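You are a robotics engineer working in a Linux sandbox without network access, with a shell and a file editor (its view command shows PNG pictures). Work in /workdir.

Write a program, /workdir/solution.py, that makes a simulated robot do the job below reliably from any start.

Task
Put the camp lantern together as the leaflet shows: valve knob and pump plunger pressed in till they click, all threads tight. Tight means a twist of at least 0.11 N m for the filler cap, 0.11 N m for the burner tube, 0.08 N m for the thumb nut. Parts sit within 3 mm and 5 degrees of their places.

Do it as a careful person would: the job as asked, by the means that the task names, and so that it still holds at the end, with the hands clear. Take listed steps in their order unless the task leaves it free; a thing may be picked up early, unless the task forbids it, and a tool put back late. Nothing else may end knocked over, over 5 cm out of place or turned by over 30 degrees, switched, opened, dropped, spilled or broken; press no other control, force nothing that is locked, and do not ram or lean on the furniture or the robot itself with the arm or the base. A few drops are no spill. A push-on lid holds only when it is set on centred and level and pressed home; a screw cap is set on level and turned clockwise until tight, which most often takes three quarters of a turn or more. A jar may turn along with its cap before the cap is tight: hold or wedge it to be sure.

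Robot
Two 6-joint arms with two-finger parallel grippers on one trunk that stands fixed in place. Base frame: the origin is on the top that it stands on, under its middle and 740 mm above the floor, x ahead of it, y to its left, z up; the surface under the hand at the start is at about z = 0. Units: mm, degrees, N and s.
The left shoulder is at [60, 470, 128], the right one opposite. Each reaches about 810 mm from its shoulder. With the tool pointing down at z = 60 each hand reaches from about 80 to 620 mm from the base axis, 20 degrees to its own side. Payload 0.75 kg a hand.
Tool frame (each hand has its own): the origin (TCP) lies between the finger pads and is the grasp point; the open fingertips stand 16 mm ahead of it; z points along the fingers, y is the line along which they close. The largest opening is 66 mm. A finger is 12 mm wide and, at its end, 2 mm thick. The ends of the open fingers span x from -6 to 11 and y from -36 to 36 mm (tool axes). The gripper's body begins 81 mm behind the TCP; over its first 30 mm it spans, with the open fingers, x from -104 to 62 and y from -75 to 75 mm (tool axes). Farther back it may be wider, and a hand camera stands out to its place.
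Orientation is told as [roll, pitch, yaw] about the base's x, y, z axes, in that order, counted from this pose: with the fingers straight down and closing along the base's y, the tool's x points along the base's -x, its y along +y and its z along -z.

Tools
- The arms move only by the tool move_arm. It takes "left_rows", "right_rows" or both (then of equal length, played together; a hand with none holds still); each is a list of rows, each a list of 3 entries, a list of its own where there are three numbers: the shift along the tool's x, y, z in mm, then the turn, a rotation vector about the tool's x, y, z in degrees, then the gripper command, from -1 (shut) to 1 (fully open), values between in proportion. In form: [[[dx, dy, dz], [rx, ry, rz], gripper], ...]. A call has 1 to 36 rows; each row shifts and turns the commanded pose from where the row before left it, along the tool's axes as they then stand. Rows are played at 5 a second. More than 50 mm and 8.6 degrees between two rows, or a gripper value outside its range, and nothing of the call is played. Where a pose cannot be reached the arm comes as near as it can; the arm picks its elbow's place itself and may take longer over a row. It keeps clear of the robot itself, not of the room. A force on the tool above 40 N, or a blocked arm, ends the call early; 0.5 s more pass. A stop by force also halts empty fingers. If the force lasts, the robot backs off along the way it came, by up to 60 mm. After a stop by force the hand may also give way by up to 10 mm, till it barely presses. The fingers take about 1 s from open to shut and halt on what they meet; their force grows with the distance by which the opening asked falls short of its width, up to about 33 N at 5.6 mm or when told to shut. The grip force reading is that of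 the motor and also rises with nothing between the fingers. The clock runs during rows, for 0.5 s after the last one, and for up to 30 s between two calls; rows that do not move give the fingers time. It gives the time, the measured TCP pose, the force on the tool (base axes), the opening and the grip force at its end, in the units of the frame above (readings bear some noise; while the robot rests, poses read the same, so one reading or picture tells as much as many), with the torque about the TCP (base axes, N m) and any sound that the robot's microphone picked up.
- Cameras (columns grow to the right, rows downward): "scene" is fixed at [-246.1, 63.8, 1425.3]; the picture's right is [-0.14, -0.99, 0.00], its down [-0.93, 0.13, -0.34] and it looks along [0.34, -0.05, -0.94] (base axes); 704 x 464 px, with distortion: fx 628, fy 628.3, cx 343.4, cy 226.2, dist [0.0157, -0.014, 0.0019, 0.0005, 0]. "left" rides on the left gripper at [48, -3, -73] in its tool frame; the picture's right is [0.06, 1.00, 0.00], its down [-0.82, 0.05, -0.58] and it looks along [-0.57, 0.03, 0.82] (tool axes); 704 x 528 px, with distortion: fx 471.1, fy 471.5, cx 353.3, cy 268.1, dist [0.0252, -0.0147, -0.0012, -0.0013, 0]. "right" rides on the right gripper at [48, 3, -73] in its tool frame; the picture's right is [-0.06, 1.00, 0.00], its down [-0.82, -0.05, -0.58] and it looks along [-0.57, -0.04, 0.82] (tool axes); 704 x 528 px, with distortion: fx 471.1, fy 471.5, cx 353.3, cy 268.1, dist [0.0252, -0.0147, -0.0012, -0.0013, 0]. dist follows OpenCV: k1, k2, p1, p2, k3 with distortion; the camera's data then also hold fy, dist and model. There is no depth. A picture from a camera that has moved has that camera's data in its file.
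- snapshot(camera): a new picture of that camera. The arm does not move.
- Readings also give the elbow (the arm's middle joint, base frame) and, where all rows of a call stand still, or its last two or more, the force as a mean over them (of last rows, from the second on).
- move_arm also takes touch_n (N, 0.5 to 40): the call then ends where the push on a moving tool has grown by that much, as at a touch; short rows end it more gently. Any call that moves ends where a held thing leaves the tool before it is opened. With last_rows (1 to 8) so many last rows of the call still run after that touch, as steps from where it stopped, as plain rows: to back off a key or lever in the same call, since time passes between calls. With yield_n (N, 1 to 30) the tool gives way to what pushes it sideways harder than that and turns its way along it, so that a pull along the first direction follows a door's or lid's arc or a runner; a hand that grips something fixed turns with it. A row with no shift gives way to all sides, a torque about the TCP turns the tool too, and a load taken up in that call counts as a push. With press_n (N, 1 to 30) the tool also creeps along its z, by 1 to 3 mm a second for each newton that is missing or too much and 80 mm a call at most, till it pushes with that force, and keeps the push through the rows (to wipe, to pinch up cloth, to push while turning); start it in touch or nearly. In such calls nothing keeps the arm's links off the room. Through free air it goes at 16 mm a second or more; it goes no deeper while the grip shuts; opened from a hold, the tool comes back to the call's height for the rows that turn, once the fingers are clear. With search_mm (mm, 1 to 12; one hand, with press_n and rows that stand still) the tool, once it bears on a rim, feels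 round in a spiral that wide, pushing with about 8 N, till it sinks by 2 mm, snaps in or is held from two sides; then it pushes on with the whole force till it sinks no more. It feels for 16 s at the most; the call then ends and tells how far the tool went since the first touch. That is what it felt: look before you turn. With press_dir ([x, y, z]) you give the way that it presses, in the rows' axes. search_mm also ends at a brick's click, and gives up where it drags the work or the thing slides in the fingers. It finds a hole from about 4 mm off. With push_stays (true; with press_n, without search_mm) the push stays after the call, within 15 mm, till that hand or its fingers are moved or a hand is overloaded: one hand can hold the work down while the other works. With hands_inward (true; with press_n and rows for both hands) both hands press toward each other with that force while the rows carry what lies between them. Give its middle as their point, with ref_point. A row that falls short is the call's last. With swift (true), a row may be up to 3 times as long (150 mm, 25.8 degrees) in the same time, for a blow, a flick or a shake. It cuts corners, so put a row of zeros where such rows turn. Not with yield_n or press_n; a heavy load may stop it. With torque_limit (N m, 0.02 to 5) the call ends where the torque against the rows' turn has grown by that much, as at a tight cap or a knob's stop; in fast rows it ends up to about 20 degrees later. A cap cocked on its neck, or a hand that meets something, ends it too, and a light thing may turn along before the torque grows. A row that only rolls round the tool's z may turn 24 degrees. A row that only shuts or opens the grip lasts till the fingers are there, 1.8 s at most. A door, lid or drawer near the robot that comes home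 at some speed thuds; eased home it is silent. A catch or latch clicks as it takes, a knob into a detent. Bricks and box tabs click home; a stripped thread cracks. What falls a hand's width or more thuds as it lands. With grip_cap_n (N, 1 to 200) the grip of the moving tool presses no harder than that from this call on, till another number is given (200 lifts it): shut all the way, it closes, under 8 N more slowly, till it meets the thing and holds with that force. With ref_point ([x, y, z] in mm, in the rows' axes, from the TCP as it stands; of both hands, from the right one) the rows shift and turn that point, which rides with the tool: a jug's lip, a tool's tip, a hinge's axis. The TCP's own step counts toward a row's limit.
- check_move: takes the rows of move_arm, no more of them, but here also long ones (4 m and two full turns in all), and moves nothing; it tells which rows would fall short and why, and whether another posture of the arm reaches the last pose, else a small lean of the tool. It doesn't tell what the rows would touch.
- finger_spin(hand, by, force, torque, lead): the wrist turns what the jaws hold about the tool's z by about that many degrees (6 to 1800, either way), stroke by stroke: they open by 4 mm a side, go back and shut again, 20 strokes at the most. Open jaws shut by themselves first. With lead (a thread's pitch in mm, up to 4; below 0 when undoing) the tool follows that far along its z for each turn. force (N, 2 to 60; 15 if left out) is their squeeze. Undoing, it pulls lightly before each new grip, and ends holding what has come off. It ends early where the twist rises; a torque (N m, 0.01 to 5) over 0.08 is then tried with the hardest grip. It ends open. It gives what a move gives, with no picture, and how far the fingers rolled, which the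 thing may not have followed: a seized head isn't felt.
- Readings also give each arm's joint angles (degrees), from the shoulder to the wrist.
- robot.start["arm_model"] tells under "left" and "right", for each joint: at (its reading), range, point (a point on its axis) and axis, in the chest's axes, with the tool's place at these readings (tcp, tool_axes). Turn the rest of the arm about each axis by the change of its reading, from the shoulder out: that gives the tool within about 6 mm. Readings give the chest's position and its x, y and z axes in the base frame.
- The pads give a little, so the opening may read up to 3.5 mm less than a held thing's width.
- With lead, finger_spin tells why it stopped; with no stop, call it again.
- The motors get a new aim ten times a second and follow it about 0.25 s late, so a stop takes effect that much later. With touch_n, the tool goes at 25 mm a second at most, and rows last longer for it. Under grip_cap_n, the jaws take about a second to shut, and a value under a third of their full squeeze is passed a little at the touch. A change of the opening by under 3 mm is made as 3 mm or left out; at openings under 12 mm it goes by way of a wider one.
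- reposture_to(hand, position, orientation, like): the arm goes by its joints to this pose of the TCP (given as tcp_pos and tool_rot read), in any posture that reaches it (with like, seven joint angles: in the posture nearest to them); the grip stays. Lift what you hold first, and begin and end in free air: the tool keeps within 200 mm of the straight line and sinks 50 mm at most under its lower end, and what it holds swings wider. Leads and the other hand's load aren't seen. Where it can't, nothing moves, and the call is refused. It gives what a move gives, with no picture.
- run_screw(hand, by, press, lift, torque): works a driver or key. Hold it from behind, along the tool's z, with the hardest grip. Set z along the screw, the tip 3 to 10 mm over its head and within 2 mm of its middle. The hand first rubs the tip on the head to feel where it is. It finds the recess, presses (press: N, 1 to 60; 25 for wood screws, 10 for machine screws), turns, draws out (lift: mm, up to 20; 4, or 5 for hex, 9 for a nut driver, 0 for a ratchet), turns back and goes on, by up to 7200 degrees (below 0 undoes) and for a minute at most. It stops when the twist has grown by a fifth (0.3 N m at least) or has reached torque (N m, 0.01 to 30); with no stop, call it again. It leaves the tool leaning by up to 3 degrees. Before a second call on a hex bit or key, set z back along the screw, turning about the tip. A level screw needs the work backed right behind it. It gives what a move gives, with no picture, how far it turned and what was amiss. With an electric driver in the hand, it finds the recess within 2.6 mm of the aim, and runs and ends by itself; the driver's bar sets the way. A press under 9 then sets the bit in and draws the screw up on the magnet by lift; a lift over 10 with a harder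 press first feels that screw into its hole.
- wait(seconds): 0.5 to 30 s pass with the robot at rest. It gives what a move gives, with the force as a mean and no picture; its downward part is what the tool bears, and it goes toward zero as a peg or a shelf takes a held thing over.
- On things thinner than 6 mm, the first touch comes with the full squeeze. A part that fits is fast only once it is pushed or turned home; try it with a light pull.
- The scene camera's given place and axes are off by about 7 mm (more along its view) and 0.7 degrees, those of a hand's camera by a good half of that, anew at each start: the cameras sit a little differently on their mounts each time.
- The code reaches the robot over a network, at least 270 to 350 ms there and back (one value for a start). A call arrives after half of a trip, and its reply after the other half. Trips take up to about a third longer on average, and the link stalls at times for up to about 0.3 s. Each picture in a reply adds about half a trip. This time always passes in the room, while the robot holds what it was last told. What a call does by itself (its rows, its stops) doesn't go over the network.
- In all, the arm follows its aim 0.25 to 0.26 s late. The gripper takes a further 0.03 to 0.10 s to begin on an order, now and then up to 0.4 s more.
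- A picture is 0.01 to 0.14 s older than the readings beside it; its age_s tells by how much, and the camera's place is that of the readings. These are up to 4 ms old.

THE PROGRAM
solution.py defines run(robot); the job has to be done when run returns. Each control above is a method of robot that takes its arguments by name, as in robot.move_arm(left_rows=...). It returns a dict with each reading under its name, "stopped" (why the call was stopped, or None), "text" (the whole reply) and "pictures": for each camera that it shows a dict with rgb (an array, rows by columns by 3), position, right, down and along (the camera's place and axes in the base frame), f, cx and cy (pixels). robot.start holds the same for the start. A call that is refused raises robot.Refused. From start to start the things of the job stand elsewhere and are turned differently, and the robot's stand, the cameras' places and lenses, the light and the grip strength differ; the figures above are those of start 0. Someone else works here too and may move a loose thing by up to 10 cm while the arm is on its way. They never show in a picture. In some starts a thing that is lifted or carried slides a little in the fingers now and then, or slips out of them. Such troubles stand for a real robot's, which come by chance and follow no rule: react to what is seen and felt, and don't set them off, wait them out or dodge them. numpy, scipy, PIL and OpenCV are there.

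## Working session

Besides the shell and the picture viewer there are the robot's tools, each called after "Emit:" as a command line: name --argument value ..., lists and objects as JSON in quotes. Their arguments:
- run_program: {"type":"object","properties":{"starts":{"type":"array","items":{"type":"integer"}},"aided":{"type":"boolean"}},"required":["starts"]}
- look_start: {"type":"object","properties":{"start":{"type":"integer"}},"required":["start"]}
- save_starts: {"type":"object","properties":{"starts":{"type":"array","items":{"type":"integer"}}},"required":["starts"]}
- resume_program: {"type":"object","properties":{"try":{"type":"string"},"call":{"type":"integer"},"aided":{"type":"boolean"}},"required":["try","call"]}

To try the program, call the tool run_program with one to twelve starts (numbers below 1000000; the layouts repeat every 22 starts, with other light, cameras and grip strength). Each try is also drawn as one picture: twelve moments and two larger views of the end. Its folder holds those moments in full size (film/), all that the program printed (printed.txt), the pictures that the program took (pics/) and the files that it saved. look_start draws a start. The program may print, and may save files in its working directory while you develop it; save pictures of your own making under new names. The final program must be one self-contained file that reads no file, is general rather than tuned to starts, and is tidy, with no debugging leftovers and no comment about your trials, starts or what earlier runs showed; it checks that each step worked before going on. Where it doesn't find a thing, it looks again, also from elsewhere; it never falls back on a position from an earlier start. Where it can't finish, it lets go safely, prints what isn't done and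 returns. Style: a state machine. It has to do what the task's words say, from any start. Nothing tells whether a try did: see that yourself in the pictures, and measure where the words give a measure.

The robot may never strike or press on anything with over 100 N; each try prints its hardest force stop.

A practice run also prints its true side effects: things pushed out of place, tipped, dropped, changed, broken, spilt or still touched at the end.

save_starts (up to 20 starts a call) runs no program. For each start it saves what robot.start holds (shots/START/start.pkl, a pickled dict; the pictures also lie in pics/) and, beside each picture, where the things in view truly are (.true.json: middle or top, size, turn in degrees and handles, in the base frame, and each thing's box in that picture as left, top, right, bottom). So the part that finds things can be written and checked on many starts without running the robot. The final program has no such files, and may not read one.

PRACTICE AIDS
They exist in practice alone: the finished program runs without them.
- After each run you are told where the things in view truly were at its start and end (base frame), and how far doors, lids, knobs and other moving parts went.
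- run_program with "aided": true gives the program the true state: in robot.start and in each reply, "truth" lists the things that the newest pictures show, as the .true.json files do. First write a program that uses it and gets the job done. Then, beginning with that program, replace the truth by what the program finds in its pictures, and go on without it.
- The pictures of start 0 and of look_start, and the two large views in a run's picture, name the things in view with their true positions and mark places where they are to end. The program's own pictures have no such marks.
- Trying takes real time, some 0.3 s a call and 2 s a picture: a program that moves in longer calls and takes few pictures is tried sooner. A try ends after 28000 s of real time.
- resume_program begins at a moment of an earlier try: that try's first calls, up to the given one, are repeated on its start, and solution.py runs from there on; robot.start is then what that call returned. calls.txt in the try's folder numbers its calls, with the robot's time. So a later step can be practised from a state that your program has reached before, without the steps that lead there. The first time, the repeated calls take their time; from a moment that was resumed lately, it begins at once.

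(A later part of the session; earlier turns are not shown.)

```bash
cd /workdir; for r in runs/034_*; do echo "${r: -3}: $(grep -a 'sound' $r/log.txt | sed 's/.*sound//' | cut -c1-40 | sort | uniq -c | tr -s ' ' | tr '\n' ';') leant $(grep -ac LEANT $r/log.txt) bug $(grep -ac BUG $r/log.txt) $(grep -a 'snug (' $r/log.txt | grep -a True | sed 's/.*snug//; s/ True ()//' | tr '\n' ';') $(grep -a ' pulled' $r/log.txt | cut -c12-)"; done; for s in 135 139 147; do grep -a -A3 "== check \(pump\|filler\)" runs/034_start$s/log.txt | grep -a checked | cut -c12-50 | tr '\n' ' '; echo; done
```

```text
133:  2 (snap); leant 0 bug 0  (0.18 0.19 0.38 0.40); (0.07 0.15 0.10 0.13 0.13); (0.08 0.20 0.13 0.12 0.24);  pulled 22.60 -27.47
134:  2 (snap); leant 0 bug 0  (0.19 0.39 0.17 0.33); (0.11 0.13 0.10 0.08 0.13); (0.39 0.23 0.22);  pulled 22.40 -27.96
135:  2 (snap); leant 0 bug 0  (0.19 0.32 0.23); (0.11 0.18 0.13 0.18); (0.03 0.15 0.32 0.25);  pulled 22.80 -27.35
136:  2 (snap); leant 0 bug 0  (0.17 0.37 0.28); (0.22 0.12 0.20); (0.36 0.11 0.18);  pulled 22.70 -27.70
137:  2 (snap); leant 0 bug 0  (0.30 0.14 0.40); (0.12 0.14 0.14 0.08 0.19); (0.11 0.19 0.13 0.22);  pulled 22.60 -23.83
139:  2 (snap); leant 0 bug 0  (0.27 0.33 0.21); (0.17 0.12 0.20 0.10); (0.32 0.22 0.09);  pulled 22.60 -27.53
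140:  2 (snap); leant 0 bug 0  (0.15 0.53 0.40); (0.13 0.22 0.09 0.03 0.10); (0.39 0.24 0.28);  pulled 22.80 -23.34
142:  2 (snap); leant 0 bug 0  (0.24 0.29 0.25); (0.10 0.16 0.14 0.14); (0.33 0.06 0.16);  pulled 22.70 -19.58
143:  2 (snap); leant 0 bug 0  (0.37 0.42 0.19); (0.18 0.10 0.19 0.10); (0.31 0.19 0.33);  pulled 22.60 -23.37
147:  2 (snap); leant 0 bug 0  (0.19 0.29 0.41); (0.08 0.07 0.14 0.06 0.17); (0.41 0.01 0.22);  pulled 22.60 -27.34
151:  2 (snap); leant 0 bug 0  (0.30 0.31 0.10); (0.11 0.03 0.06 0.14 0.13 0.19); (0.33 0.12 0.20);  pulled 22.50 -28.27
152:  2 (snap); leant 0 bug 0  (0.18 0.43 0.18 0.35); (0.11 0.15 0.16 0.12); (0.17 0.29 0.16);  pulled 22.60 -23.47
 checked [-0.7 -0.6 -0.8 1.2] None None  checked [-0.3 -0.2 -0.1 0.1] None None 
 checked [0.2 -0.5 -0.8 0.1] None None  checked [-0.3 0.1 -0.2 0.2] None None 
 checked [-1.3 0.4 -0.7 0.8] None None  checked [0.2 -0.5 -0.1 0.2] None None 
```

View /workdir/runs/034_start135/film.png

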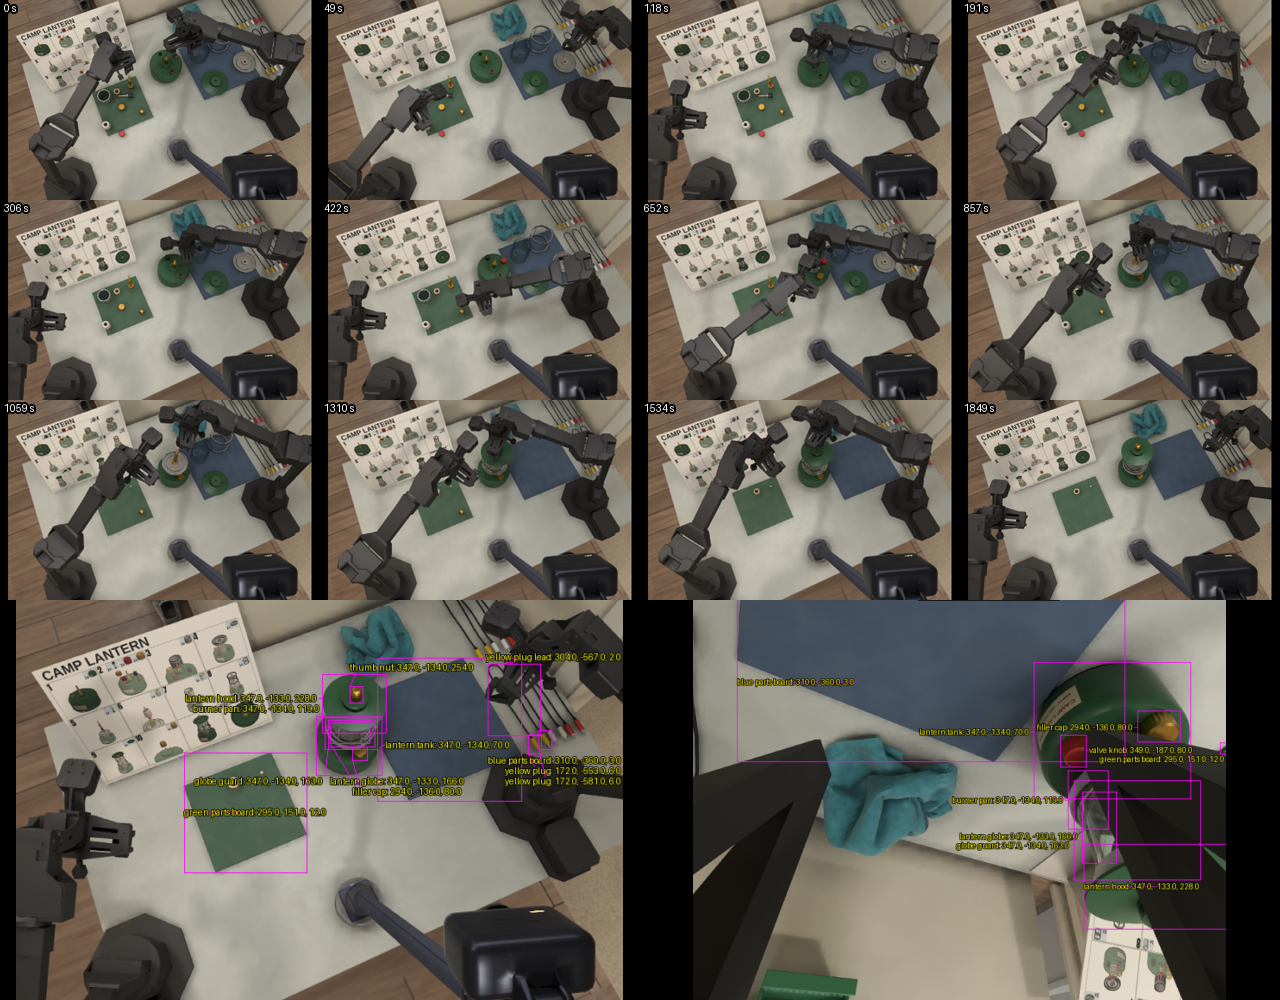

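```bash
cd /workdir && cat dev/build.sh && dev/build.sh final && wc -l solution.py && python -m py_compile solution.py && grep -n -E "log\(|keep\(|truth|open\(|pickle|imwrite|import " solution.py; diff -r src dev/src_034 && echo same
```

```text
#!/bin/bash
# build.sh: dev build (logging inlined) -> solution.py ; build.sh final: clean build -> solution.py
cd /workdir; cat src/*.py > dev/sol.py
grep -vE '^\s*(log|keep)\(' dev/sol.py > dev/final.py
if [ "$1" = final ]; then cp dev/final.py solution.py; else cat dev/sol.py dev/inline.py dev/cfg.py > solution.py; fi
python3 -c "import ast;ast.parse(open('solution.py').read());ast.parse(open('dev/final.py').read())"
2724 solution.py
8:import collections
9:import contextlib
10:import functools
11:import itertools
12:import re
13:from dataclasses import dataclass, replace
15:import cv2
16:import numpy as np
17:from scipy.spatial import cKDTree
18:from scipy.spatial.transform import Rotation
530:        logs = np.log(cv2.GaussianBlur(self.image, (0, 0), 1.0) + 8)
532:        grey = (abs(warm - 0.02) < 0.12) & (abs(cool + 0.08) < 0.16) & (light > np.log(95))
543:            "S": plain * ramp(light, np.log(45), np.log(70)),
544:            "D": np.maximum(ramp(light, np.log(110), np.log(80)) * ramp(np.hypot(warm, cool), 0.3, 0.15),
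545:                            ramp(light, np.log(50), np.log(35))),
819:        light = np.log(np.max([each.image.mean(2) for each in views], axis=0) + 20).ravel()
same
```

```bash
cd /workdir && python -m pyflakes solution.py 2>/dev/null | head; grep -n -i -E "#.*(run |trial|tried|start [0-9]|earlier|practice|debug|layout|TODO|observed|measured in)" solution.py | head -20; echo ---; grep -n "print(" solution.py; echo ---; sed -n 1,120p solution.py
```

```text
---
2245:                print(f"{self.todo[0].name if self.todo else 'at the end'}: {trouble}")
2555:                print(f"while letting go: {trouble}")
2557:            print("Not done:", ", ".join(part.name for part in self.todo if part is not TANK))
2571:        print("Not in its place any more: " + ", ".join(amiss) if amiss else "The lantern is put together.")
---
"""Assemble the camp lantern in the order of its leaflet.

The parts are found by fitting the outlines of their known shapes to the hand
cameras' pictures. The same fit calibrates both arms, whose readings are off by
millimetres and degrees. The right hand builds the lantern; the left hand
passes it what lies out of its reach. Units: mm, degrees, N, s.
"""
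import collections
import contextlib
import functools
import itertools
import re
from dataclasses import dataclass, replace

import cv2
import numpy as np
from scipy.spatial import cKDTree
from scipy.spatial.transform import Rotation

RAD = np.pi / 180
X, Y, Z = np.eye(3)
norm = np.linalg.norm


# ---------------------------------------------------------------- rigid motions

def pose(pos=(0, 0, 0), rot=None):
    out = np.eye(4)
    out[:3, 3] = pos
    if rot is not None:
        out[:3, :3] = rot
    return out


def turn(vector):
    """The pose that turns by a rotation vector given in degrees."""
    return pose(rot=cv2.Rodrigues(np.asarray(vector, float) * RAD)[0])


def inverse(frame):
    return pose(-frame[:3, :3].T @ frame[:3, 3], frame[:3, :3].T)


def carry(frame, points):
    return np.asarray(points, float) @ frame[:3, :3].T + frame[:3, 3]


def motion(step):
    """The pose made of a shift and a rotation vector."""
    return pose(step[:3]) @ turn(step[3:])


def step_of(frame):
    return np.r_[frame[:3, 3], Rotation.from_matrix(frame[:3, :3]).as_rotvec(degrees=True)]


def adjoint(frame):
    """Maps a small motion told in a frame to the same motion told in its parent."""
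    rot, (x, y, z) = frame[:3, :3], frame[:3, 3]
    out = np.zeros((6, 6))
    out[:3, :3] = out[3:, 3:] = rot
    out[:3, 3:] = np.array([[0, -z, y], [z, 0, -x], [-y, x, 0]]) @ rot * RAD
    return out


def unit(vectors):
    return vectors / np.maximum(norm(vectors, axis=-1, keepdims=True), 1e-9)


def angle_between(a, b):
    return np.arccos(np.clip(unit(a) @ unit(b), -1, 1)) / RAD


def swing(a, b):
    """The least turn that takes direction a to direction b."""
    axis = np.cross(a, b)
    if norm(axis) < 1e-9:
        axis = np.cross(a, X if abs(a[0]) < 0.9 else Y)
    return turn(unit(axis) * angle_between(a, b))


def turned_about(frame, point, rotation):
    return pose(point) @ rotation @ pose(-np.asarray(point)) @ frame


def hand_pose(pos, yaw=0.0, pitch=0.0, roll=0.0):
    """A tool pose in the robot's own terms; all angles zero is straight down."""
    return pose(pos) @ turn(Z * yaw) @ turn(Y * pitch) @ turn(X * roll) @ turn(Y * 180)


# ----------------------------------------------------------------------- shapes

class Lathe:
    """A solid of revolution about z.

    The profile runs (radius, height) from the bottom outward, up and inward.
    Each stretch has a colour letter; at the corners listed as soft only the
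    outline shows, and no crease.
    """

    def __init__(self, profile, colours, soft=(), at=(0, 0)):
        self.profile = np.array(profile, float)
        self.colours, self.soft, self.at = colours, soft, np.r_[at, 0.0]
        self.sides = np.diff(self.profile, axis=0)
        self.normals = unit(np.c_[self.sides[:, 1], -self.sides[:, 0]])

    def ring(self, radius, height, angles):
        return self.at + np.c_[radius * np.cos(angles), radius * np.sin(angles),
                               height + 0 * angles]

    def facing(self, side, corner, angles, eye):
        radius, height = self.profile[corner]
        outward = eye[0] * np.cos(angles) + eye[1] * np.sin(angles) - radius
        return self.normals[side, 0] * outward + self.normals[side, 1] * (eye[2] - height) > 0

    def edges(self, eye, spacing):
        """Points and directions of the creases and outlines seen from eye."""
        eye = eye - self.at
        points, directions = [], []
        for i in range(1, len(self.sides)):
```

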